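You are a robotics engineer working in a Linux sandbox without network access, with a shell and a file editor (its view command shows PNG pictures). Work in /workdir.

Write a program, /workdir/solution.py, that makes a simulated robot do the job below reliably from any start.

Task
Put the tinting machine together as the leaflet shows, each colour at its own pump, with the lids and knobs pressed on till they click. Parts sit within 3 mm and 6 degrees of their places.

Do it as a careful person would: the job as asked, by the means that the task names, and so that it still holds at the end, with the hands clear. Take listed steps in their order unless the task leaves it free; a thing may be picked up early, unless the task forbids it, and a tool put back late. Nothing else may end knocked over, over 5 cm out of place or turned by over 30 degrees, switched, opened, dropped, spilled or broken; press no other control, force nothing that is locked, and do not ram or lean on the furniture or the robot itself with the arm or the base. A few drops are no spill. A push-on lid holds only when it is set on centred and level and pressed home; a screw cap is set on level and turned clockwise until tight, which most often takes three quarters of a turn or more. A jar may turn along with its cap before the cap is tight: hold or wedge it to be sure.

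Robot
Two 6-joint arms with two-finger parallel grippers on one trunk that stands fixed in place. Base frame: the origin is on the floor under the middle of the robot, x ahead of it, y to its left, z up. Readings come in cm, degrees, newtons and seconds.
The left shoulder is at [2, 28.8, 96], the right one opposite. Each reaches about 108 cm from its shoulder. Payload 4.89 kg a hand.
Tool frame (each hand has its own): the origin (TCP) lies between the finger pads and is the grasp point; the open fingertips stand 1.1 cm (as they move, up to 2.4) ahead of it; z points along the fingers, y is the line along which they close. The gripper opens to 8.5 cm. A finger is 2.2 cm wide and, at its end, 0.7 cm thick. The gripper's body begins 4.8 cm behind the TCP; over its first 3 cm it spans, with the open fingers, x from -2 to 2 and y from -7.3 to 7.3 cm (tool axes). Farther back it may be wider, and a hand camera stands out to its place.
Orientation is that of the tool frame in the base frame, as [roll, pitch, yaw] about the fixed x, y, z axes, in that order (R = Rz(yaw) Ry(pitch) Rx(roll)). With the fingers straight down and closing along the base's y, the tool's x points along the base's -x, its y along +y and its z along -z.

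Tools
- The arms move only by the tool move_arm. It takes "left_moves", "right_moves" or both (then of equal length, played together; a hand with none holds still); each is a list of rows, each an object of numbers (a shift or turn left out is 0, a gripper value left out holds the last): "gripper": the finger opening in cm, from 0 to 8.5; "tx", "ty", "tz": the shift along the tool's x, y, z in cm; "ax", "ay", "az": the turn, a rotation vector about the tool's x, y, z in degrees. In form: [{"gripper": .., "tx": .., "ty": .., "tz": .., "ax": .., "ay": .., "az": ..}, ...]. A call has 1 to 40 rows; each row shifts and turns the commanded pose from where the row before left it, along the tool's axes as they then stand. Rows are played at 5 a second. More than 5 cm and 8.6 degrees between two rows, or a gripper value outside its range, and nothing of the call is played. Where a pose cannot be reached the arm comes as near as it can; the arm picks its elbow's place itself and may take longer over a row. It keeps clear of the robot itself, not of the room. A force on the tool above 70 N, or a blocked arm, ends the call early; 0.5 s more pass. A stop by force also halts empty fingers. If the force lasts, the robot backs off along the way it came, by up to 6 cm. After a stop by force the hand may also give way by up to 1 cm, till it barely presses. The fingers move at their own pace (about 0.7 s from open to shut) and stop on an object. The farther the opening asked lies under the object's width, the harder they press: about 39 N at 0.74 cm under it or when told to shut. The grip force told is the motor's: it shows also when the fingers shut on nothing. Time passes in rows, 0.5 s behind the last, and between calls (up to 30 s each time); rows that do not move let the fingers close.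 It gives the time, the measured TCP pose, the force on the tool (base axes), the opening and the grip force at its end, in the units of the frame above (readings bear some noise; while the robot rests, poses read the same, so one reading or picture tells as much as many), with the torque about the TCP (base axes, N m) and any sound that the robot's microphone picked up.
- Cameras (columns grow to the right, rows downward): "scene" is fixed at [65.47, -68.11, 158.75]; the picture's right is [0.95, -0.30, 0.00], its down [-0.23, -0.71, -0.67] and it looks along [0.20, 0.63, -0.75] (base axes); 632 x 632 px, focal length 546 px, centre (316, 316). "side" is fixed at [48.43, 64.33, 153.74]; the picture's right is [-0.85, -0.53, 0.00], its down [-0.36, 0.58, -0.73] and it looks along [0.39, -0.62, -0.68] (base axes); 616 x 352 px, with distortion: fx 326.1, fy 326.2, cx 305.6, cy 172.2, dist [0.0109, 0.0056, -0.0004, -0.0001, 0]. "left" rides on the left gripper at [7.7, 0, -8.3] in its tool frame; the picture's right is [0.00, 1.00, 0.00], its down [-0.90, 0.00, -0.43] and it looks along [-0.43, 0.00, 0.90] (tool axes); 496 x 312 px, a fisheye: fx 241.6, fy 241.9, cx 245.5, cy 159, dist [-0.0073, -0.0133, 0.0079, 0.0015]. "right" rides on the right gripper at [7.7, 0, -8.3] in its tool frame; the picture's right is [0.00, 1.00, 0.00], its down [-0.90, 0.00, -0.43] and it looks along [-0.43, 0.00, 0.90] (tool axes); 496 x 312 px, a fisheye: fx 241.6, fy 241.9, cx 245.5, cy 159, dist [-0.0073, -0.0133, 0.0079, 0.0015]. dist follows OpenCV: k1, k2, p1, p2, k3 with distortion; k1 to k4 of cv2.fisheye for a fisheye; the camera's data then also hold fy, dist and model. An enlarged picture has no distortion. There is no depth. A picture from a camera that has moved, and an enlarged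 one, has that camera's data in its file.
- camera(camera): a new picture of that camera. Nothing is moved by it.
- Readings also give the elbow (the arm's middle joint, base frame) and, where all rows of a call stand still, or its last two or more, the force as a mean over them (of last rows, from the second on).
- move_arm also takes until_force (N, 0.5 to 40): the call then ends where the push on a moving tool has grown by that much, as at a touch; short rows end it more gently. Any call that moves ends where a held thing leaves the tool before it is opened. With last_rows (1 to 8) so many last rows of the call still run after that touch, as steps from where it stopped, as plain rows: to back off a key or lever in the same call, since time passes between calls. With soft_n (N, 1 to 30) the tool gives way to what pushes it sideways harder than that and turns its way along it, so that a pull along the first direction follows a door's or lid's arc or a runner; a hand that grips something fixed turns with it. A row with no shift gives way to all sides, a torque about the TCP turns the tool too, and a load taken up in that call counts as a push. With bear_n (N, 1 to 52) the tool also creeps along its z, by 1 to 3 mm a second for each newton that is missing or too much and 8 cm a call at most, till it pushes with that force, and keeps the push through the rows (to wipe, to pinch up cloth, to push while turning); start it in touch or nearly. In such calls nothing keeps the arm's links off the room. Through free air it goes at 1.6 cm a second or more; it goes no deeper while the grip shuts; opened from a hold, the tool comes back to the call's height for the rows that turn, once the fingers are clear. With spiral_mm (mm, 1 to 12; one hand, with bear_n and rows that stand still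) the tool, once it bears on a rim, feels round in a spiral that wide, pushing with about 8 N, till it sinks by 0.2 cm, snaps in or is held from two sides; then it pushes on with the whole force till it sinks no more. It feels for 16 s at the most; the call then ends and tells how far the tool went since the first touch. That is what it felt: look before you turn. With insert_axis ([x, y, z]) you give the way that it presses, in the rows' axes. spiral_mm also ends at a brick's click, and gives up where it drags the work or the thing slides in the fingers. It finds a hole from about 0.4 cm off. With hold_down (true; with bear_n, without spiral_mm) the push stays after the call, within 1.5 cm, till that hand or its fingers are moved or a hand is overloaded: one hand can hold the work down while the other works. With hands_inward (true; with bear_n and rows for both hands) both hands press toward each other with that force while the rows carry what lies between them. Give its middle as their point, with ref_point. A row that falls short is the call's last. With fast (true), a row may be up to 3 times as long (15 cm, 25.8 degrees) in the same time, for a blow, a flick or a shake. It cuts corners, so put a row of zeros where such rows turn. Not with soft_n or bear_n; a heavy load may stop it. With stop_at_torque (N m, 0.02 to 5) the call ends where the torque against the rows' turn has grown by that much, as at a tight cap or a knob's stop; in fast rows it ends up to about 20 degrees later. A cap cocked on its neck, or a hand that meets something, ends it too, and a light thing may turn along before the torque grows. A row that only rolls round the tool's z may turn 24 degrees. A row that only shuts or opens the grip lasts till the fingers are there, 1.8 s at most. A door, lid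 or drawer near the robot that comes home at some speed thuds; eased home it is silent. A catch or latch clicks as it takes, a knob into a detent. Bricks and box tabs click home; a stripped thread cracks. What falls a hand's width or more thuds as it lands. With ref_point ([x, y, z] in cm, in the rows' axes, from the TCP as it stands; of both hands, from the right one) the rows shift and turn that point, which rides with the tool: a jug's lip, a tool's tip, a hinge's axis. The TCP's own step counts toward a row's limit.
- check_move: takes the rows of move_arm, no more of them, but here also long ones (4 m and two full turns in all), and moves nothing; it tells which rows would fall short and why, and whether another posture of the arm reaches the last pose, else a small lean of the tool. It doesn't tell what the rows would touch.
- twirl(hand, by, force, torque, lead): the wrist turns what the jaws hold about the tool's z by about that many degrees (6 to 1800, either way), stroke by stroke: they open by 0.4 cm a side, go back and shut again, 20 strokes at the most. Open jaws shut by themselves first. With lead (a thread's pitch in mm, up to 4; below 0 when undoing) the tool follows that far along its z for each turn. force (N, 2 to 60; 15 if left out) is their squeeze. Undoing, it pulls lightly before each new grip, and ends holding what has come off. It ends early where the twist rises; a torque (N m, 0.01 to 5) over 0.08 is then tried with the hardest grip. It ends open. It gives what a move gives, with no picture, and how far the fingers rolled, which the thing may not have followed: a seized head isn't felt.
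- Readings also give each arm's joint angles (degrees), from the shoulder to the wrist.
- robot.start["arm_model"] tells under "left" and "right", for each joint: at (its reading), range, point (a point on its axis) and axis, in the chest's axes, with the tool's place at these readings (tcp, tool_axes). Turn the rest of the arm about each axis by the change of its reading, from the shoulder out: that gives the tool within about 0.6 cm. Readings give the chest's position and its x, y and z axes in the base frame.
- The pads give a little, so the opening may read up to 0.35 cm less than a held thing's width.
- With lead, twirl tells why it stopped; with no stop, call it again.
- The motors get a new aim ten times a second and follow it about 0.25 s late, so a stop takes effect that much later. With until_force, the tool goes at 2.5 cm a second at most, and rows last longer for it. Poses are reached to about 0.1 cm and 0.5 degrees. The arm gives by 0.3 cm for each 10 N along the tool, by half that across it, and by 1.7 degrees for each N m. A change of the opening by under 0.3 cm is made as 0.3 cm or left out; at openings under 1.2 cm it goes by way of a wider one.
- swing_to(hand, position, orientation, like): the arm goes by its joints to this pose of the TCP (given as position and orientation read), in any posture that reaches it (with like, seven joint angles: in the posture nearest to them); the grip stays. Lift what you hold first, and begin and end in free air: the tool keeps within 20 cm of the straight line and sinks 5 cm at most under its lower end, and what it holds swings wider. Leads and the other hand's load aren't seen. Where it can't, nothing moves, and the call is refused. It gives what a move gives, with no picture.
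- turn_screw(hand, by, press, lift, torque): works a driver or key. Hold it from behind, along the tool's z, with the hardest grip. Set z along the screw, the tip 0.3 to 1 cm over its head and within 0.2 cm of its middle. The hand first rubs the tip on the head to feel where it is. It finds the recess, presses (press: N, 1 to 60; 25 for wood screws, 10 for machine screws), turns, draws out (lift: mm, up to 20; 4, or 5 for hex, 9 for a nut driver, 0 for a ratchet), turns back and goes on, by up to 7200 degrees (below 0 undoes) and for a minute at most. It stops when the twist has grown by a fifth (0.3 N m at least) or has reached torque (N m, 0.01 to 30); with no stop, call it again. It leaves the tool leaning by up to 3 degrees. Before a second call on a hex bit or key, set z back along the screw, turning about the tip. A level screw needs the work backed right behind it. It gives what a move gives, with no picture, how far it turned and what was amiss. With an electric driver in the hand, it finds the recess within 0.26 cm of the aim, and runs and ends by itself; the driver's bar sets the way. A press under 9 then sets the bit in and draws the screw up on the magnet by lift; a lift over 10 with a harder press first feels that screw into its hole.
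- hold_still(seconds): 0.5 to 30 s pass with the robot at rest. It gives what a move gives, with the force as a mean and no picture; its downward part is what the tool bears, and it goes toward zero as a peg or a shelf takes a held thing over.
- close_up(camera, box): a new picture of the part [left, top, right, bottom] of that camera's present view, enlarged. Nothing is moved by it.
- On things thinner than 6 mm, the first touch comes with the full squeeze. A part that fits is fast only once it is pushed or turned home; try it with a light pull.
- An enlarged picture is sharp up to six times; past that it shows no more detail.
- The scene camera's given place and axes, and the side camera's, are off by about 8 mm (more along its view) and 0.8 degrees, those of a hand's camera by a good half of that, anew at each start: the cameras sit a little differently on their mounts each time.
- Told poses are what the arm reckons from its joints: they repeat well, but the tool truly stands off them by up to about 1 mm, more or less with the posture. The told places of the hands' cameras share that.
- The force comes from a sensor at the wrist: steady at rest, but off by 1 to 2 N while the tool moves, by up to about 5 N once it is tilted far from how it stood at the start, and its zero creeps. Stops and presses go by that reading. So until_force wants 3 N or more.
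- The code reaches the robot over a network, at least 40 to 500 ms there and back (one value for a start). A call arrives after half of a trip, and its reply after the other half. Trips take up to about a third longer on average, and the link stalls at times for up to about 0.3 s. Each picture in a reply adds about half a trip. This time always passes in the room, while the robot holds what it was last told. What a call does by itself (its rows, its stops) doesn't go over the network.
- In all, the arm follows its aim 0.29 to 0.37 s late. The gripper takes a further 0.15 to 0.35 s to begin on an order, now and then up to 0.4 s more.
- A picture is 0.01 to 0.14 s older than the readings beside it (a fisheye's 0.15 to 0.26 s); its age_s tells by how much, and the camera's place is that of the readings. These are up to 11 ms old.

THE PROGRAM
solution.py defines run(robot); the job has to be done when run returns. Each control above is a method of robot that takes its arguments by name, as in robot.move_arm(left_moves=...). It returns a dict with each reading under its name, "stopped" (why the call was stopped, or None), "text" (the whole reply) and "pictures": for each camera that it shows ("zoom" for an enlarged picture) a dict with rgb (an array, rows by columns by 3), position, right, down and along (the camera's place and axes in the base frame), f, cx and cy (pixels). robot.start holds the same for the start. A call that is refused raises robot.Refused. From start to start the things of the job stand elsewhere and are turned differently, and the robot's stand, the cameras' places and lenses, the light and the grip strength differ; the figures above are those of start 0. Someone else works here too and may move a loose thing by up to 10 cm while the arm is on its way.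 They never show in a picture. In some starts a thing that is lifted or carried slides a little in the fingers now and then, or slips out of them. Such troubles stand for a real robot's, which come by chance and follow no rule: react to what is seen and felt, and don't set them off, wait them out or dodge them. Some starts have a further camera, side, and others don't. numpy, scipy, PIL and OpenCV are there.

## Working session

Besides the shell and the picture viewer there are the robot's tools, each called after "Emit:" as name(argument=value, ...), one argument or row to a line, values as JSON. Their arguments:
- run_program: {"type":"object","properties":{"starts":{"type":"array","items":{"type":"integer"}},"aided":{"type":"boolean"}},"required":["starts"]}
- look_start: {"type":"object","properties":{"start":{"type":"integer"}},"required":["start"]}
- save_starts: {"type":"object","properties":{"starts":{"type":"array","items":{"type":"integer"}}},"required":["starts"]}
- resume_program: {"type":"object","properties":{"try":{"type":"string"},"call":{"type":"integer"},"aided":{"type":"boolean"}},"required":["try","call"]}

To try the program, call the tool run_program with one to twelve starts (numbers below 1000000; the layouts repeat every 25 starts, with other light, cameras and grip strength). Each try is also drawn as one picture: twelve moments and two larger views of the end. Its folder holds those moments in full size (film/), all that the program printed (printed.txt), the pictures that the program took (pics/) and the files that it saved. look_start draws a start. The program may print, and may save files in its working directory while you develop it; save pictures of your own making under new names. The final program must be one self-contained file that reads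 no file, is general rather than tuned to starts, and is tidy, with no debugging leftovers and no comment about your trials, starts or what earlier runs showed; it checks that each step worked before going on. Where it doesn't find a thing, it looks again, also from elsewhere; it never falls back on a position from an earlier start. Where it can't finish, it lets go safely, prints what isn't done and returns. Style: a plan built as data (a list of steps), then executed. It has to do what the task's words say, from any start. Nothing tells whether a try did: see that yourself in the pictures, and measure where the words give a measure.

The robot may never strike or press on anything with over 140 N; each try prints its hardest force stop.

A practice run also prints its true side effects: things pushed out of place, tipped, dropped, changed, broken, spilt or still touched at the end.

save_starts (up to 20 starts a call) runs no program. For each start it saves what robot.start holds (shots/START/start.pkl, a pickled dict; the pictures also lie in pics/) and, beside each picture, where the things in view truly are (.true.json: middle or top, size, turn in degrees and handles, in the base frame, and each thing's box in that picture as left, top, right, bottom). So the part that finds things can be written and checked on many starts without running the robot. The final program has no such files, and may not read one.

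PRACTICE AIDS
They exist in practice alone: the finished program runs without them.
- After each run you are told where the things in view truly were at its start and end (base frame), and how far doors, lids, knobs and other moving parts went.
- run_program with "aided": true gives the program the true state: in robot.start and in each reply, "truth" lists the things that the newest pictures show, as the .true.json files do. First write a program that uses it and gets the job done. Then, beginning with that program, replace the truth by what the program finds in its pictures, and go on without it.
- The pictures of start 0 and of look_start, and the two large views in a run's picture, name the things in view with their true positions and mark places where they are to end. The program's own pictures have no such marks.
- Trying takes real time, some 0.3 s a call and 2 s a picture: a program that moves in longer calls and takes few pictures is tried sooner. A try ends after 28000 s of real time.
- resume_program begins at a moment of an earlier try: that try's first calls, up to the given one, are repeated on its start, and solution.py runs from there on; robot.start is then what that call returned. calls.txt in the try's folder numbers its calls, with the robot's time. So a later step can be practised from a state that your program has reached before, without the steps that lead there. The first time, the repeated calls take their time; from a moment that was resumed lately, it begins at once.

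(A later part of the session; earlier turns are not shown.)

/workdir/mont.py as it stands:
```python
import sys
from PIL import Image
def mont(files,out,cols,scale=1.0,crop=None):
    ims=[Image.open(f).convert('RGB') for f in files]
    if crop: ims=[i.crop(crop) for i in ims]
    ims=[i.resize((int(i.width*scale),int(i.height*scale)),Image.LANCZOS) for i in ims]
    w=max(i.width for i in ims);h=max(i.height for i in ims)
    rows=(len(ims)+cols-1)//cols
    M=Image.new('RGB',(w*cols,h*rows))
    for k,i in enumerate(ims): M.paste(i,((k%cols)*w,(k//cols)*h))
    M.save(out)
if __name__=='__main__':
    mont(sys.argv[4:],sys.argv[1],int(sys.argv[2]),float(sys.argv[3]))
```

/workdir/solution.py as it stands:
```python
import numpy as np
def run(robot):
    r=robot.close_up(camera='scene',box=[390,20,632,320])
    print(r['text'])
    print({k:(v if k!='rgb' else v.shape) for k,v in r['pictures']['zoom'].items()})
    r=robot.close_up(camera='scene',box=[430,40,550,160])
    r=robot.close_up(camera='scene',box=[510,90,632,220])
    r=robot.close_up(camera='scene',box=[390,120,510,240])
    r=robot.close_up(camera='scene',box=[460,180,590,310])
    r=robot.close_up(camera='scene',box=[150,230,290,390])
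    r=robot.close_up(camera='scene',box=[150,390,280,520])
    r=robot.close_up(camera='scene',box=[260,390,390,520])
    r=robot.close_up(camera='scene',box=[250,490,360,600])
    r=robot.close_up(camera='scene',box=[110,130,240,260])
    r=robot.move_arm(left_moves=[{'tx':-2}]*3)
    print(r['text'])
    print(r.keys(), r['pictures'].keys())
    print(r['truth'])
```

Emit:
run_program(
  starts=[3],
  aided=true,
)

```text
start 3: the program ran to its end; ended at 5 s after 11 calls; force stops 0; side effects: none; picture: runs/003_start3/film.png
truly, at the start (base frame, cm): tinting machine middle [66.6, 12.0, 85.0], turned -90.0 degrees; red canister middle [69.7, 34.9, 84.7], turned -27.0 degrees; stirring paddle middle [80.1, 14.5, 85.5], turned 177.0 degrees; red plunger middle [66.4, -16.0, 84.2], turned -90.0 degrees; yellow canister middle [72.1, 48.2, 84.7], turned -90.0 degrees; stirring paddle middle [73.4, -16.0, 85.7], turned -45.0 degrees; yellow plunger middle [69.9, -30.9, 81.4], turned -173.0 degrees; blue canister middle [79.2, 24.1, 84.8], turned -167.0 degrees; stirring paddle middle [78.4, -26.1, 85.8], turned 169.0 degrees; blue plunger middle [59.1, -10.8, 84.2], turned -153.0 degrees; canister lid middle [63.8, 52.9, 81.4], turned 9.0 degrees; grey stirrer knob middle [57.2, -5.1, 81.8], turned -87.0 degrees; canister lid middle [59.7, 44.4, 81.6], turned 78.0 degrees; grey stirrer knob middle [62.0, -17.2, 81.8], turned -117.0 degrees; canister lid middle [57.2, 31.4, 81.6], turned 22.0 degrees; grey stirrer knob middle [56.8, -19.7, 81.8], turned -46.0 degrees
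truly, at the end (base frame, cm): tinting machine middle [66.6, 12.0, 85.0], turned -90.0 degrees; red canister middle [69.7, 34.9, 84.7], turned -27.0 degrees; stirring paddle middle [80.1, 14.5, 85.5], turned 177.0 degrees; red plunger middle [66.4, -16.0, 84.2], turned -90.0 degrees; yellow canister middle [72.1, 48.2, 84.7], turned -90.0 degrees; stirring paddle middle [73.4, -16.0, 85.7], turned -45.0 degrees; yellow plunger middle [69.9, -30.9, 81.4], turned -173.0 degrees; blue canister middle [79.2, 24.1, 84.8], turned -167.0 degrees; stirring paddle middle [78.4, -26.1, 85.8], turned 169.0 degrees; blue plunger middle [59.1, -10.8, 84.2], turned -153.0 degrees; canister lid middle [63.8, 52.9, 81.4], turned 9.0 degrees; grey stirrer knob middle [57.2, -5.1, 81.8], turned -87.0 degrees; canister lid middle [59.7, 44.4, 81.6], turned 78.0 degrees; grey stirrer knob middle [62.0, -17.2, 81.8], turned -117.0 degrees; canister lid middle [57.2, 31.4, 81.6], turned 22.0 degrees; grey stirrer knob middle [56.8, -19.7, 81.8], turned -46.0 degrees
'left_joint angles', 'left_elbow', 'right_position', 'right_orientation', 'right_contact_force', 'right_moment', 'right_gripper_width', 'right_grasp_force', 'right_joint angles', 'right_elbow', "left joints allow a turn about the tool's z of", 'chest position', 'chest axes', 'truth', 'pictures']) dict_keys([])
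[{'name': 'tinting machine', 'centre': [66.6, 12.0, 85.0], 'size': [28.0, 13.6, 8.2], 'yaw': -90.0, 'tilt': 0, 'foot_top_z': [80.9, 89.1]}, {'name': 'red canister', 'centre': [69.7, 34.9, 84.7], 'size': [5.2, 5.2, 7.6], 'yaw': -27.0, 'tilt': 0, 'foot_top_z': [80.9, 88.5]}, {'name': 'stirring paddle', 'centre': [80.1, 14.5, 85.5], 'size': [4.4, 4.4, 9.7], 'yaw': 177.0, 'tilt': 6, 'foot_top_z': [80.5, 90.6]}, {'name': 'red plunger', 'centre': [66.4, -16.0, 84.2], 'size': [2.4, 2.4, 6.6], 'yaw': -90.0, 'tilt': 0, 'foot_top_z': [80.9, 87.5]}, {'name': 'yellow canister', 'centre': [72.1, 48.2, 84.7], 'size': [5.2, 5.2, 7.6], 'yaw': -90.0, 'tilt': 0, 'foot_top_z': [80.9, 88.5]}, {'name': 'stirring paddle', 'centre': [73.4, -16.0, 85.7], 'size': [4.4, 4.4, 9.7], 'yaw': -45.0, 'tilt': 0, 'foot_top_z': [80.9, 90.6]}, {'name': 'yellow plunger', 'centre': [69.9, -30.9, 81.4], 'size': [2.4, 2.4, 6.6], 'yaw': -173.0, 'tilt': 94, 'foot_top_z': [79.7, 83.0]}, {'name': 'blue canister', 'centre': [79.2, 24.1, 84.8], 'size': [5.2, 5.2, 7.6], 'yaw': -167.0, 'tilt': 2, 'foot_top_z': [80.9, 88.7]}, {'name': 'stirring paddle', 'centre': [78.4, -26.1, 85.8], 'size': [4.4, 4.4, 9.7], 'yaw': 169.0, 'tilt': 2, 'foot_top_z': [80.9, 90.7]}, {'name': 'blue plunger', 'centre': [59.1, -10.8, 84.2], 'size': [2.4, 2.4, 6.6], 'yaw': -153.0, 'tilt': 0, 'foot_top_z': [80.9, 87.5]}, {'name': 'canister lid', 'centre': [63.8, 52.9, 81.4], 'size': [5.9, 5.9, 1.5], 'yaw': 9.0, 'tilt': 14, 'foot_top_z': [79.9, 83.0]}, {'name': 'grey stirrer knob', 'centre': [57.2, -5.1, 81.8], 'size': [2.6, 2.6, 1.8], 'yaw': -87.0, 'tilt': 0, 'foot_top_z': [80.9, 82.7]}, {'name': 'canister lid', 'centre': [59.7, 44.4, 81.6], 'size': [5.9, 5.9, 1.5], 'yaw': 78.0, 'tilt': 0, 'foot_top_z': [80.9, 82.4]}, {'name': 'grey stirrer knob',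 'centre': [62.0, -17.2, 81.8], 'size': [2.6, 2.6, 1.8], 'yaw': -117.0, 'tilt': 0, 'foot_top_z': [80.9, 82.7]}, {'name': 'canister lid', 'centre': [57.2, 31.4, 81.6], 'size': [5.9, 5.9, 1.5], 'yaw': 22.0, 'tilt': 0, 'foot_top_z': [80.9, 82.4]}, {'name': 'grey stirrer knob', 'centre': [56.8, -19.7, 81.8], 'size': [2.6, 2.6, 1.8], 'yaw': -46.0, 'tilt': 0, 'foot_top_z': [80.9, 82.7]}]
```

```bash
cd /workdir; ls -R runs/003_start3; head -c 3000 runs/003_start3/printed.txt; cat runs/003_start3/calls.txt
```

```text
runs/003_start3:
calls.txt
film
film.png
pics
printed.txt
solution.py

runs/003_start3/film:
00_0s.png
01_0s.png
02_0s.png
03_0s.png
04_0s.png
05_0s.png
06_5s.png
07_5s.png
08_5s.png
09_5s.png
10_5s.png
11_5s.png

runs/003_start3/pics:
000_left.json
000_left.png
000_right.json
000_right.png
000_scene.json
000_scene.png
000_side.json
000_side.png
001_zoom.json
001_zoom.png
002_zoom.json
002_zoom.png
003_zoom.json
003_zoom.png
004_zoom.json
004_zoom.png
005_zoom.json
005_zoom.png
006_zoom.json
006_zoom.png
007_zoom.json
007_zoom.png
008_zoom.json
008_zoom.png
009_zoom.json
009_zoom.png
010_zoom.json
010_zoom.png
2.11 times; it has an f, cx and cy of its own
{'position': array([ 59.99, -58.52, 161.75]), 'right': array([ 0.9472, -0.3207,  0.    ]), 'down': array([-0.2439, -0.7204, -0.6493]), 'along': array([ 0.2082,  0.615 , -0.7606]), 'f': 1349.4, 'cx': -33.7, 'cy': 623.6, 'age_s': 0.076, 'rgb': (632, 632, 3)}
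clock: 4.7
left_position: [61.46, 25.21, 112.42]
left_orientation: [-180.0, -0.1, 179.9]
left_contact_force: [-0.9, 0.5, 0.5]
left_moment: [-0.09, -0.13, -0.01]
left_gripper_width: 8.51
left_grasp_force: 0.1
left_joint angles: [3.5, 9.8, 0.0, 82.0, 91.7, 90.0, 3.4]
left_elbow: [13.2, 40.91, 137.91]
right_position: [53.2, -17.58, 111.83]
right_orientation: [179.9, 0.1, -180.0]
right_contact_force: [0.0, 0.3, 0.1]
right_moment: [-0.02, 0.01, -0.01]
right_gripper_width: 8.51
right_grasp_force: 0.2
right_joint angles: [12.7, 3.1, 0.0, 90.5, 93.6, 89.9, 12.8]
right_elbow: [8.09, -40.82, 138.4]
left joints allow a turn about the tool's z of: [170.0, -170.0]
chest position: [-0.01, -0.01, 95.99]
chest axes: [[1.0, 0.0, 0.0001], [0.0, 1.0, 0.0], [-0.0001, 0.0, 1.0]]
dict_keys(['stopped', 'text', 'clock', 'left_position', 'left_orientation', 'left_contact_force', 'left_moment', 'left_gripper_width', 'left_grasp_force', 'left_joint angles', 'left_elbow', 'right_position', 'right_orientation', 'right_contact_force', 'right_moment', 'right_gripper_width', 'right_grasp_force', 'right_joint angles', 'right_elbow', "left joints allow a turn about the tool's z of", 'chest position', 'chest axes', 'truth', 'pictures']) dict_keys([])
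[{'name': 'tinting machine', 'centre': [66.6, 12.0, 85.0], 'size': [28.0, 13.6, 8.2], 'yaw': -90.0, 'tilt': 0, 'foot_top_z': [80.9, 89.1]}, {'name': 'red canister', 'centre': [69.7, 34.9, 84.7], 'size': [5.2, 5.2, 7.6], 'yaw': -27.0, 'tilt': 0, 'foot_top_z': [80.9, 88.5]}, {'name': 'stirring paddle', 'centre': [80.1, 14.5, 85.5], 'size': [4.4, 4.4, 9.7], 'yaw': 177.0, 'tilt': 6, 'foot_top_z': [80.5, 90.6]}, {'name': 'red plunger', 'centre': [66.4, -16.0, 84.2], 'size': [2.4, 2.4, 6.6], 'yaw': -90.0, 'tilt': 0, 'foot_top_z': [80.9, 87.5]}, {'name': 'yellow canister', 'centre': [72.1, 48.2, 84.7], 'size': [5.2, 5.2, 7.6], 'yaw': -90.0, 'tilt': 0, 'foot_top_z': [80.9, 88.5]}, {'name': 'stirring paddle', 'centre': [73.4, -16.0, 85.7], 'size': [4.4, 4.4, 9.7], 'yaw': -45.0, 'tilt': 0, 'foot_top_z': [80.9, 90.6]}, {'name': 'yellow plunger', 'centre': [69.9, -30.9, 81.4], 'size': [2.4, 2.4, 6.6], 'yaw': -173.0, 'tilt': 94, 'foot_top_z': [79.7, 83.0]}, {'name': 'blue canister', 'centre': [79.2, 24.1, 84.8], 'size': [5.2, 5.2, 7.6], 'yaw': -167.0, 'tilt': 2, 'foot_top_z': [80.9, 88.7]}, {'name': 'stirring paddle', 'centre': [78.4, -26.1, 85.8], 'size': [4.4, 4.4, 9.7], 'yaw': 169.0, 'tilt': 2, 'foot_top_z': [80.9, 90.7]}, {'name': 'blue plunger', 'centre': [59.1, -10.8, 84.2], 'size': [2.4, 2.4, 6.6], 'yaw': -153.0, 'tilt': 0, 'foot_top_z': [80.9, 87.5]}, {'name': 'canister lid', 'centre': [63.8, 52.9, 81.4], 'size': [5.9, 5.9, 1.5], 'yaw': 9.0, 1 0.1 s close_up
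2 0.6 s close_up
3 0.9 s close_up
4 1.2 s close_up
5 1.5 s close_up
6 1.9 s close_up
7 2.2 s close_up
8 2.5 s close_up
9 2.8 s close_up
10 3.1 s close_up
11 4.7 s move_arm
```

```bash
cd /workdir; python3 mont.py pics/m1.png 2 1 runs/003_start3/pics/00{2,3,4,5}_zoom.png; python3 mont.py pics/m2.png 3 1 runs/003_start3/pics/0{01,06,07,08,09,10}_zoom.png
```

```text
(no output)
```

View /workdir/pics/m1.png

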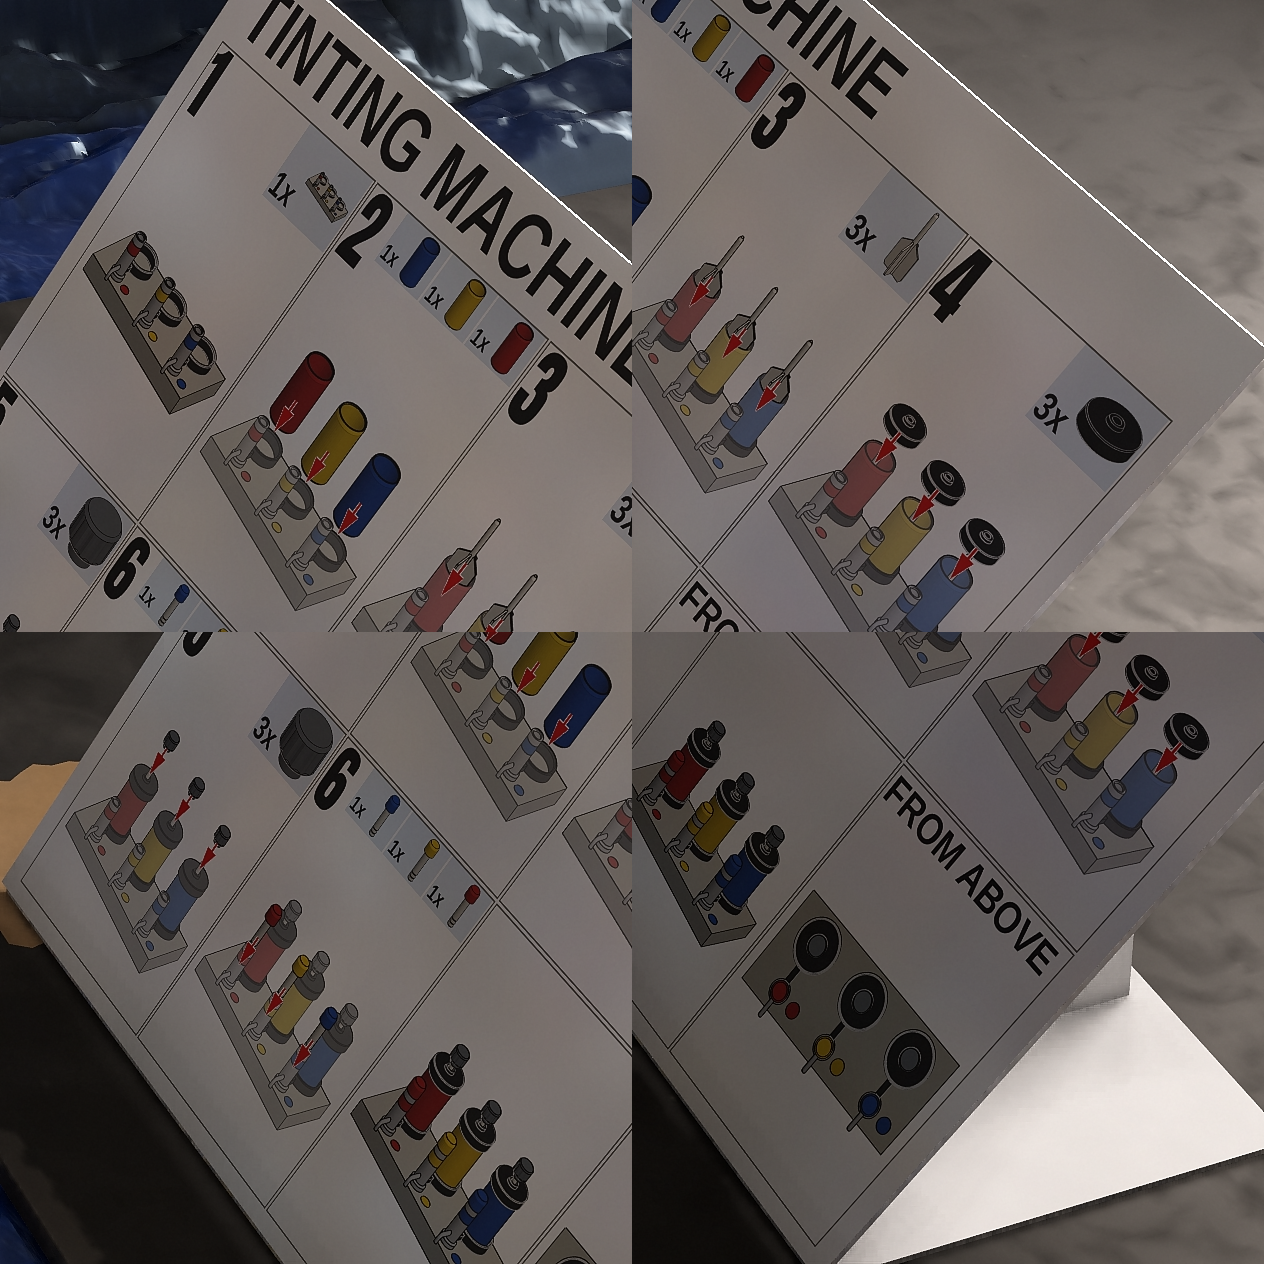

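View /workdir/pics/m2.png

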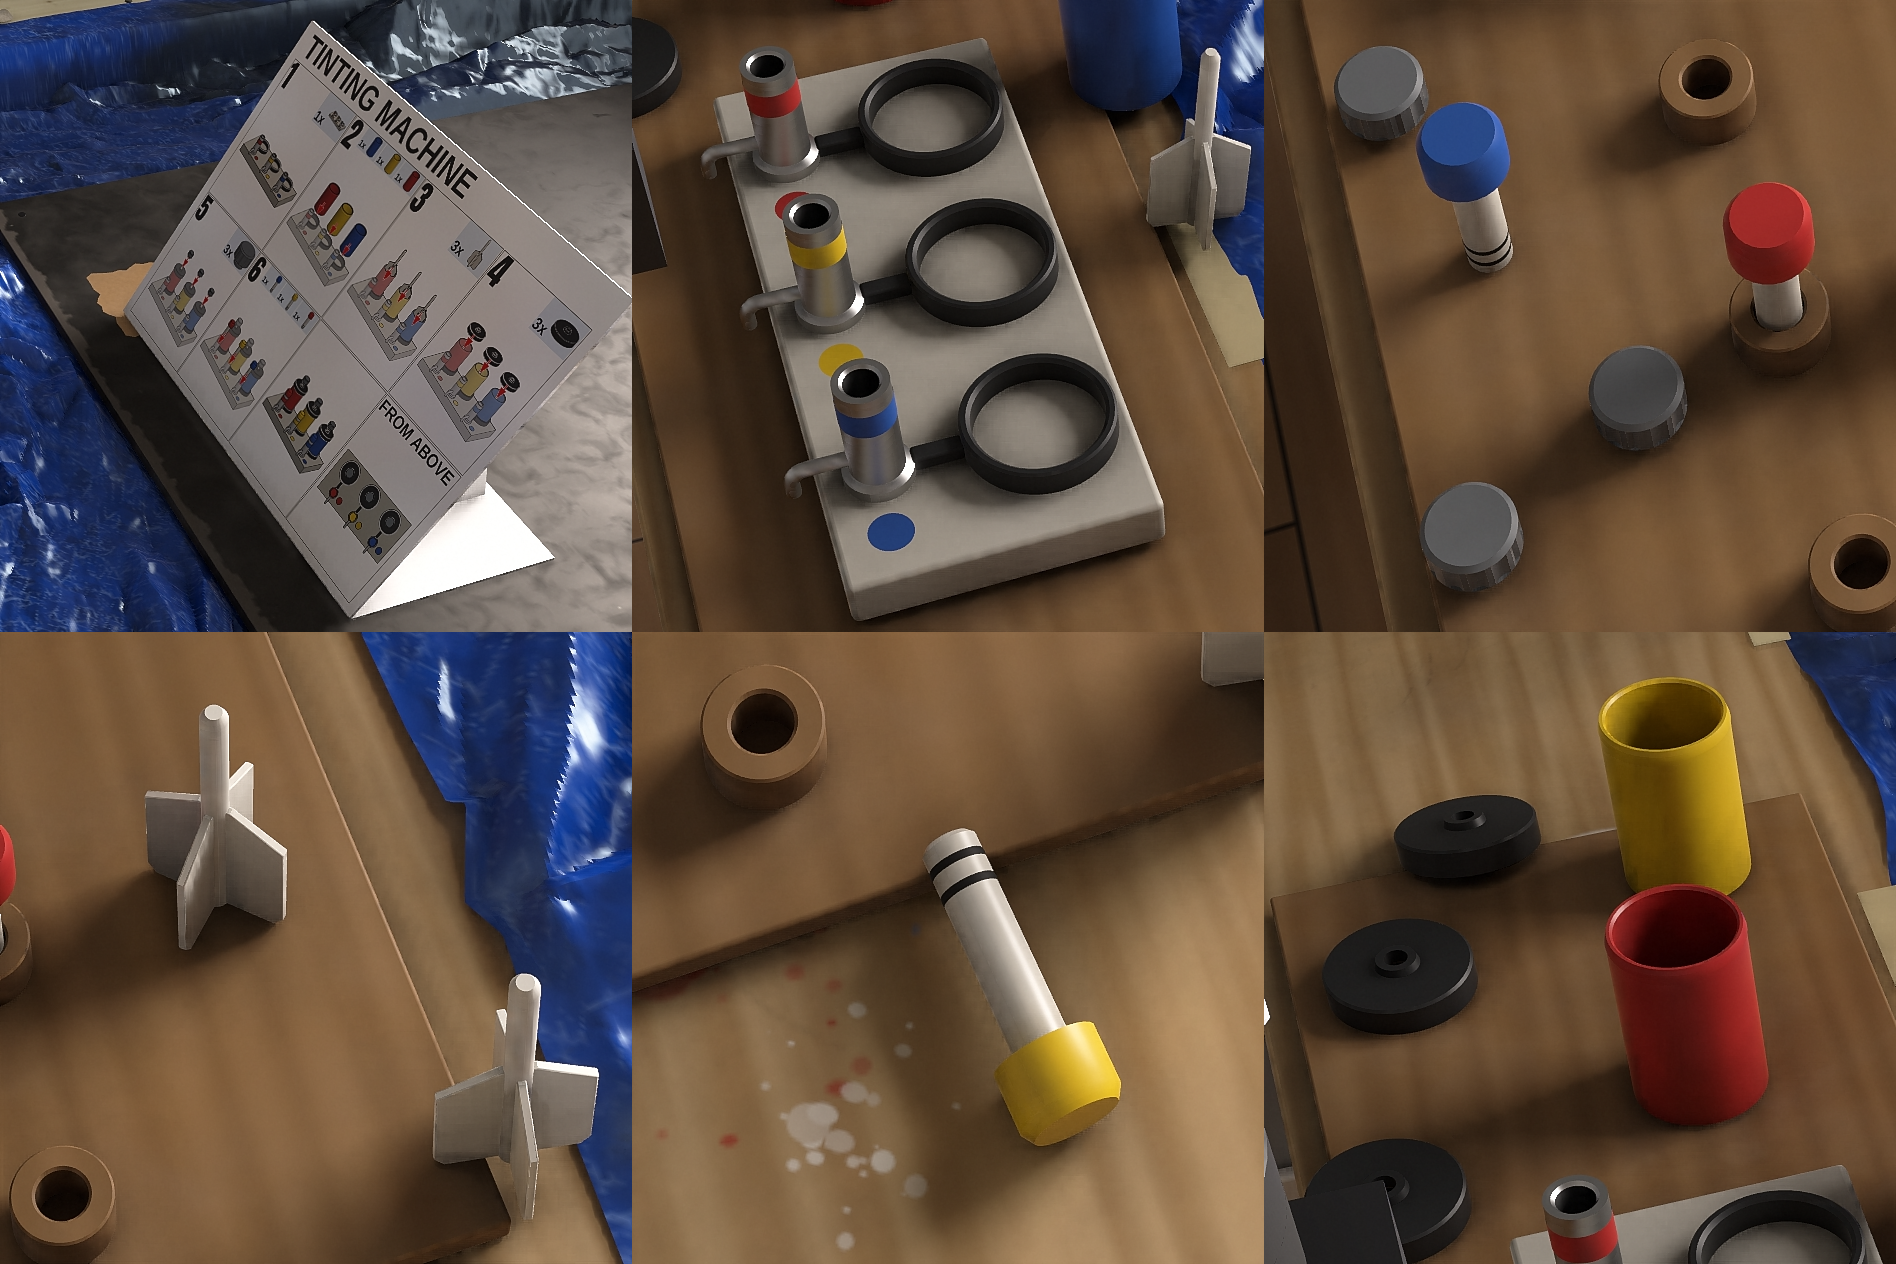

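```bash
cd /workdir; python3 -c "
import numpy, scipy, cv2, PIL; print(numpy.__version__, scipy.__version__, cv2.__version__)"; pip list 2>/dev/null | head -30
mkdir -p dev; cat > dev/base0.py <<'E'
import numpy as np, pickle, time
from scipy.spatial.transform import Rotation as Rot
def pose(r,h):
    T=np.eye(4); T[:3,:3]=Rot.from_euler('xyz',r[h+'_orientation'],degrees=True).as_matrix(); T[:3,3]=r[h+'_position']; return T
def mk(p,yaw=0,pitch=0,roll=0):
    T=np.eye(4); T[:3,:3]=Rot.from_euler('z',yaw,degrees=True).as_matrix()@np.diag([-1,1,-1.])@Rot.from_euler('YX',[pitch,roll],degrees=True).as_matrix(); T[:3,3]=p; return T
class B:
    def __init__(s,robot): s.robot=robot; s.r=robot.start; s.log=[]; s.grip={}
    def rows(s,A,Bb,step=4.5,turn=8.):
        rv=Rot.from_matrix(A[:3,:3].T@Bb[:3,:3]).as_rotvec(); d=Bb[:3,3]-A[:3,3]
        n=int(max(1,np.ceil(np.linalg.norm(d)/step),np.ceil(np.degrees(np.linalg.norm(rv))/turn)))
        out=[];R=A[:3,:3]
        for k in range(n):
            t=R.T@d/n; a=np.degrees(rv)/n
            out.append(dict(tx=t[0],ty=t[1],tz=t[2],ax=a[0],ay=a[1],az=a[2])); R=R@Rot.from_rotvec(rv/n).as_matrix()
        return [{k:float(v) for k,v in o.items()} for o in out]
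    def call(s,h,rows,**kw):
        s.r=s.robot.move_arm(**{h+'_moves':rows},**kw); return s.r
    def go(s,h,T,step=4.5,quiet=False,**kw):
        rows=s.rows(pose(s.r,h),T,step)
        for i in range(0,len(rows),40): s.call(h,rows[i:i+40],**kw)
        P=pose(s.r,h)
        if not quiet: print('go',h,np.round(T[:3,3],2),'err',np.round(P[:3,3]-T[:3,3],2),np.round(np.degrees(Rot.from_matrix(T[:3,:3].T@P[:3,:3]).as_rotvec()),2),s.r['stopped'],'F',s.r[h+'_contact_force'],'t',s.r['clock'])
    def jaw(s,h,w):
        s.call(h,[{'gripper':w}]); print('jaw',w,s.r[h+'_gripper_width'],s.r[h+'_grasp_force'],s.r['clock'])
    def pic(s,cam,box=None,tag=''):
        r=s.robot.camera(camera=cam) if box is None else s.robot.close_up(camera=cam,box=box)
        p=r['pictures'][cam if box is None else 'zoom']
        print('pic',len(s.log),cam,box,tag,{k:(v if k!='rgb' else v.shape) for k,v in p.items()})
        s.log.append(dict(p,cam=cam,tag=tag,read={k:v for k,v in s.r.items() if k not in('pictures','text')},truth=r.get('truth')))
        return p
    def save(s): pickle.dump(s.log,open('log.pkl','wb'))
E
cat dev/base0.py > solution.py; cat >> solution.py <<'E'
def run(robot):
    b=B(robot); t0=time.time()
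    b.go('left',mk([50,50,115]))
    b.go('right',mk([66,-20,112]))
    b.pic('right')
    b.pic('right',[124,40,372,196])
    b.pic('right',[0,0,496,312])
    b.pic('right',[0,40,248,196])
    b.pic('right',[200,100,300,200])
    b.go('right',mk([66,-20,112]))
    b.go('right',mk([66,-20,112]))
    b.pic('right',[124,40,372,196])
    b.go('right',mk([66,12,102]))
    b.pic('right')
    b.pic('right',[124,20,372,260])
    for w in (6,4,2,0):
        b.jaw('right',w); b.pic('right')
    b.jaw('right',8.5)
    for d in (0.02,0.05,0.1,-0.02,-0.05,-0.1,0.2,0,0):
        p=np.array(b.r['right_position']); b.call('right',[{'tx':d}]); print(d,np.array(b.r['right_position'])-p,b.r['right_orientation'],b.r['clock'])
    b.save(); print(time.time()-t0)
E
```

```text
2.3.5 1.16.1 4.12.0
```

Emit:
run_program(
  starts=[3],
  aided=true,
)

```text
start 3: the program ran to its end; ended at 29 s after 31 calls; force stops 0; side effects: none; picture: runs/004_start3/film.png
truly, at the start (base frame, cm): tinting machine middle [66.6, 12.0, 85.0], turned -90.0 degrees; red canister middle [69.7, 34.9, 84.7], turned -27.0 degrees; stirring paddle middle [80.1, 14.5, 85.5], turned 177.0 degrees; red plunger middle [66.4, -16.0, 84.2], turned -90.0 degrees; yellow canister middle [72.1, 48.2, 84.7], turned -90.0 degrees; stirring paddle middle [73.4, -16.0, 85.7], turned -45.0 degrees; yellow plunger middle [69.9, -30.9, 81.4], turned -173.0 degrees; blue canister middle [79.2, 24.1, 84.8], turned -167.0 degrees; stirring paddle middle [78.4, -26.1, 85.8], turned 169.0 degrees; blue plunger middle [59.1, -10.8, 84.2], turned -153.0 degrees; canister lid middle [63.8, 52.9, 81.4], turned 9.0 degrees; grey stirrer knob middle [57.2, -5.1, 81.8], turned -87.0 degrees; canister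 lid middle [59.7, 44.4, 81.6], turned 78.0 degrees; grey stirrer knob middle [62.0, -17.2, 81.8], turned -117.0 degrees; canister lid middle [57.2, 31.4, 81.6], turned 22.0 degrees; grey stirrer knob middle [56.8, -19.7, 81.8], turned -46.0 degrees
truly, at the end (base frame, cm): tinting machine middle [66.6, 12.0, 85.0], turned -90.0 degrees; red canister middle [69.7, 34.9, 84.7], turned -27.0 degrees; stirring paddle middle [80.1, 14.5, 85.5], turned 177.0 degrees; red plunger middle [66.4, -16.0, 84.2], turned -90.0 degrees; yellow canister middle [72.1, 48.2, 84.7], turned -90.0 degrees; stirring paddle middle [73.4, -16.0, 85.7], turned -45.0 degrees; yellow plunger middle [69.9, -30.9, 81.4], turned -173.0 degrees; blue canister middle [79.2, 24.1, 84.8], turned -167.0 degrees; stirring paddle middle [78.4, -26.1, 85.8], turned 169.0 degrees; blue plunger middle [59.1, -10.8, 84.2], turned -153.0 degrees; canister lid middle [63.8, 52.9, 81.4], turned 9.0 degrees; grey stirrer knob middle [57.2, -5.1, 81.8], turned -87.0 degrees; canister lid middle [59.7, 44.4, 81.6], turned 78.0 degrees; grey stirrer knob middle [62.0, -17.2, 81.8], turned -117.0 degrees; canister lid middle [57.2, 31.4, 81.6], turned 22.0 degrees; grey stirrer knob middle [56.8, -19.7, 81.8], turned -46.0 degrees
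': array([ 0.4296, -0.0064, -0.903 ]), 'f': 241.6, 'cx': 245.5, 'cy': 159.0, 'fy': 241.9, 'dist': array([-0.0073, -0.0133,  0.0079,  0.0015]), 'model': 'fisheye', 'age_s': 0.176, 'rgb': (312, 496, 3)}
pic 7 right [124, 20, 372, 260]  {'position': array([ 58.33,  11.97, 110.24]), 'right': array([ 0.002 ,  1.    , -0.0054]), 'down': array([9.030e-01, 5.000e-04, 4.296e-01]), 'along': array([ 0.4296, -0.0057, -0.903 ]), 'f': 379.1, 'cx': 241.4, 'cy': 293.1, 'age_s': 0.186, 'rgb': (496, 496, 3)}
jaw 6 6.05 0.0 11.9
pic 8 right None  {'position': array([ 58.32,  11.97, 110.27]), 'right': array([ 0.002 ,  1.    , -0.0053]), 'down': array([9.030e-01, 5.000e-04, 4.296e-01]), 'along': array([ 0.4296, -0.0057, -0.903 ]), 'f': 241.6, 'cx': 245.5, 'cy': 159.0, 'fy': 241.9, 'dist': array([-0.0073, -0.0133,  0.0079,  0.0015]), 'model': 'fisheye', 'age_s': 0.183, 'rgb': (312, 496, 3)}
jaw 4 4.0 0.0 13.7
pic 9 right None  {'position': array([ 58.32,  11.97, 110.27]), 'right': array([ 0.002 ,  1.    , -0.0053]), 'down': array([9.030e-01, 5.000e-04, 4.296e-01]), 'along': array([ 0.4296, -0.0057, -0.903 ]), 'f': 241.6, 'cx': 245.5, 'cy': 159.0, 'fy': 241.9, 'dist': array([-0.0073, -0.0133,  0.0079,  0.0015]), 'model': 'fisheye', 'age_s': 0.172, 'rgb': (312, 496, 3)}
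jaw 2 2.0 0.1 15.4
pic 10 right None  {'position': array([ 58.32,  11.97, 110.27]), 'right': array([ 0.002 ,  1.    , -0.0053]), 'down': array([9.030e-01, 5.000e-04, 4.297e-01]), 'along': array([ 0.4297, -0.0057, -0.903 ]), 'f': 241.6, 'cx': 245.5, 'cy': 159.0, 'fy': 241.9, 'dist': array([-0.0073, -0.0133,  0.0079,  0.0015]), 'model': 'fisheye', 'age_s': 0.194, 'rgb': (312, 496, 3)}
jaw 0 0.0 31.2 17.4
pic 11 right None  {'position': array([ 58.32,  11.97, 110.27]), 'right': array([ 0.002 ,  1.    , -0.0053]), 'down': array([9.030e-01, 5.000e-04, 4.296e-01]), 'along': array([ 0.4296, -0.0057, -0.903 ]), 'f': 241.6, 'cx': 245.5, 'cy': 159.0, 'fy': 241.9, 'dist': array([-0.0073, -0.0133,  0.0079,  0.0015]), 'model': 'fisheye', 'age_s': 0.184, 'rgb': (312, 496, 3)}
jaw 8.5 8.51 0.0 19.4
0.02 [0. 0. 0.] [-179.8, -0.1, 179.9] 20.4
0.05 [0. 0. 0.] [-179.8, -0.1, 179.9] 21.5
0.1 [-0.1   0.03  0.  ] [-179.8, -0.1, 179.9] 22.5
-0.02 [0.01 0.   0.  ] [-179.8, -0.1, 179.9] 23.5
-0.05 [0. 0. 0.] [-179.8, -0.1, 179.9] 24.6
-0.1 [ 0.09 -0.05  0.02] [-179.8, -0.1, 179.9] 25.6
0.2 [-0.2   0.07 -0.05] [-179.8, -0.1, 179.9] 26.6
0 [0.02 0.   0.02] [-179.8, -0.1, 179.9] 27.6
0 [0. 0. 0.] [-179.8, -0.1, 179.9] 28.7
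32.96415877342224
```

```bash
cd /workdir; d=$(ls -d runs/* | tail -1); ls $d $d/pics; cut -c1-330 $d/printed.txt
```

```text
runs/004_start3:
calls.txt
film
film.png
log.pkl
pics
printed.txt
solution.py

runs/004_start3/pics:
000_left.json
000_left.png
000_right.json
000_right.png
000_scene.json
000_scene.png
000_side.json
000_side.png
003_right.json
003_right.png
004_zoom.json
004_zoom.png
005_zoom.json
005_zoom.png
006_zoom.json
006_zoom.png
007_zoom.json
007_zoom.png
011_zoom.json
011_zoom.png
013_right.json
013_right.png
014_zoom.json
014_zoom.png
017_right.json
017_right.png
019_right.json
019_right.png
021_right.json
021_right.png
024_right.json
024_right.png
go left [ 50.  50. 115.] err [-0.08  0.05  0.  ] [ 0.3 -0.1  0.1] None F [0.0, -0.2, 0.2] t 2.0
go right [ 66. -20. 112.] err [-0.01 -0.01 -0.01] [-0.1  0.1  0. ] None F [-0.2, 0.1, -0.5] t 3.4
pic 0 right None  {'position': array([ 58.34, -20.03, 120.32]), 'right': array([9.e-04, 1.e+00, 2.e-04]), 'down': array([ 9.028e-01, -9.000e-04,  4.300e-01]), 'along': array([ 4.300e-01, -1.000e-04, -9.028e-01]), 'f': 241.6, 'cx': 245.5, 'cy': 159.0, 'fy': 241.9, 'dist': array([-0.0073, -0.0133,  0.0079,  0.0015]), 'model': 'fis
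pic 1 right [124, 40, 372, 196]  {'position': array([ 58.3 , -20.02, 120.32]), 'right': array([9.e-04, 1.e+00, 1.e-04]), 'down': array([ 9.023e-01, -9.000e-04,  4.311e-01]), 'along': array([ 4.311e-01, -3.000e-04, -9.023e-01]), 'f': 395.1, 'cx': 241.6, 'cy': 333.4, 'age_s': 0.191, 'rgb': (496, 496, 3)}
pic 2 right [0, 0, 496, 312]  {'position': array([ 58.29, -20.02, 120.33]), 'right': array([9.e-04, 1.e+00, 1.e-04]), 'down': array([ 9.022e-01, -9.000e-04,  4.313e-01]), 'along': array([ 4.313e-01, -3.000e-04, -9.022e-01]), 'f': 115.7, 'cx': 247.8, 'cy': 247.8, 'age_s': 0.191, 'rgb': (496, 496, 3)}
pic 3 right [0, 40, 248, 196]  {'position': array([ 58.29, -20.01, 120.33]), 'right': array([1.e-03, 1.e+00, 1.e-04]), 'down': array([ 9.022e-01, -9.000e-04,  4.312e-01]), 'along': array([ 4.312e-01, -3.000e-04, -9.022e-01]), 'f': 206.9, 'cx': 443.4, 'cy': 443.4, 'age_s': 0.178, 'rgb': (496, 496, 3)}
pic 4 right [200, 100, 300, 200]  {'position': array([ 58.29, -20.01, 120.33]), 'right': array([1.e-03, 1.e+00, 1.e-04]), 'down': array([ 9.023e-01, -9.000e-04,  4.312e-01]), 'along': array([ 4.312e-01, -3.000e-04, -9.023e-01]), 'f': 1155.0, 'cx': 225.0, 'cy': 293.5, 'age_s': 0.199, 'rgb': (496, 496, 3)}
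go right [ 66. -20. 112.] err [-0.04 -0.01 -0.03] [-0.1  0.  -0. ] None F [-0.1, 0.3, -0.2] t 6.0
go right [ 66. -20. 112.] err [ 0.1   0.04 -0.02] [-0.1  0.  -0. ] None F [-0.2, 0.1, -0.3] t 7.0
pic 5 right [124, 40, 372, 196]  {'position': array([ 58.42, -19.93, 120.33]), 'right': array([ 9.e-04,  1.e+00, -3.e-04]), 'down': array([ 9.023e-01, -7.000e-04,  4.312e-01]), 'along': array([ 4.312e-01, -6.000e-04, -9.023e-01]), 'f': 395.1, 'cx': 241.6, 'cy': 333.4, 'age_s': 0.199, 'rgb': (496, 496, 3)}
go right [ 66.  12. 102.] err [-0.11 -0.06 -0.05] [0.4 0.  0.1] None F [0.3, 0.0, -0.2] t 9.7
pic 6 right None  {'position': array([ 58.29,  11.97, 110.27]), 'right': array([ 0.0019,  1.    , -0.0062]), 'down': array([9.030e-01, 9.000e-04, 4.296e-01]), 'along': array([ 0.4296, -0.0064, -0.903 ]), 'f': 241.6, 'cx': 245.5, 'cy': 159.0, 'fy': 241.9, 'dist': array([-0.0073, -0.0133,  0.0079,  0.0015]), 'model': 'fisheye', 'a
pic 7 right [124, 20, 372, 260]  {'position': array([ 58.33,  11.97, 110.24]), 'right': array([ 0.002 ,  1.    , -0.0054]), 'down': array([9.030e-01, 5.000e-04, 4.296e-01]), 'along': array([ 0.4296, -0.0057, -0.903 ]), 'f': 379.1, 'cx': 241.4, 'cy': 293.1, 'age_s': 0.186, 'rgb': (496, 496, 3)}
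jaw 6 6.05 0.0 11.9
pic 8 right None  {'position': array([ 58.32,  11.97, 110.27]), 'right': array([ 0.002 ,  1.    , -0.0053]), 'down': array([9.030e-01, 5.000e-04, 4.296e-01]), 'along': array([ 0.4296, -0.0057, -0.903 ]), 'f': 241.6, 'cx': 245.5, 'cy': 159.0, 'fy': 241.9, 'dist': array([-0.0073, -0.0133,  0.0079,  0.0015]), 'model': 'fisheye', 'a
jaw 4 4.0 0.0 13.7
pic 9 right None  {'position': array([ 58.32,  11.97, 110.27]), 'right': array([ 0.002 ,  1.    , -0.0053]), 'down': array([9.030e-01, 5.000e-04, 4.296e-01]), 'along': array([ 0.4296, -0.0057, -0.903 ]), 'f': 241.6, 'cx': 245.5, 'cy': 159.0, 'fy': 241.9, 'dist': array([-0.0073, -0.0133,  0.0079,  0.0015]), 'model': 'fisheye', 'a
jaw 2 2.0 0.1 15.4
pic 10 right None  {'position': array([ 58.32,  11.97, 110.27]), 'right': array([ 0.002 ,  1.    , -0.0053]), 'down': array([9.030e-01, 5.000e-04, 4.297e-01]), 'along': array([ 0.4297, -0.0057, -0.903 ]), 'f': 241.6, 'cx': 245.5, 'cy': 159.0, 'fy': 241.9, 'dist': array([-0.0073, -0.0133,  0.0079,  0.0015]), 'model': 'fisheye', '
jaw 0 0.0 31.2 17.4
pic 11 right None  {'position': array([ 58.32,  11.97, 110.27]), 'right': array([ 0.002 ,  1.    , -0.0053]), 'down': array([9.030e-01, 5.000e-04, 4.296e-01]), 'along': array([ 0.4296, -0.0057, -0.903 ]), 'f': 241.6, 'cx': 245.5, 'cy': 159.0, 'fy': 241.9, 'dist': array([-0.0073, -0.0133,  0.0079,  0.0015]), 'model': 'fisheye', '
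jaw 8.5 8.51 0.0 19.4
0.02 [0. 0. 0.] [-179.8, -0.1, 179.9] 20.4
0.05 [0. 0. 0.] [-179.8, -0.1, 179.9] 21.5
0.1 [-0.1   0.03  0.  ] [-179.8, -0.1, 179.9] 22.5
-0.02 [0.01 0.   0.  ] [-179.8, -0.1, 179.9] 23.5
-0.05 [0. 0. 0.] [-179.8, -0.1, 179.9] 24.6
-0.1 [ 0.09 -0.05  0.02] [-179.8, -0.1, 179.9] 25.6
0.2 [-0.2   0.07 -0.05] [-179.8, -0.1, 179.9] 26.6
0 [0.02 0.   0.02] [-179.8, -0.1, 179.9] 27.6
0 [0. 0. 0.] [-179.8, -0.1, 179.9] 28.7
32.96415877342224
```

```bash
cd /workdir; cd runs/004_start3/pics; python3 ../../../mont.py ../../../pics/m1.png 3 1.2 003_right.png 004_zoom.png 006_zoom.png 007_zoom.png 013_right.png 014_zoom.png 017_right.png 021_right.png 024_right.png
```

```text
(no output)
```

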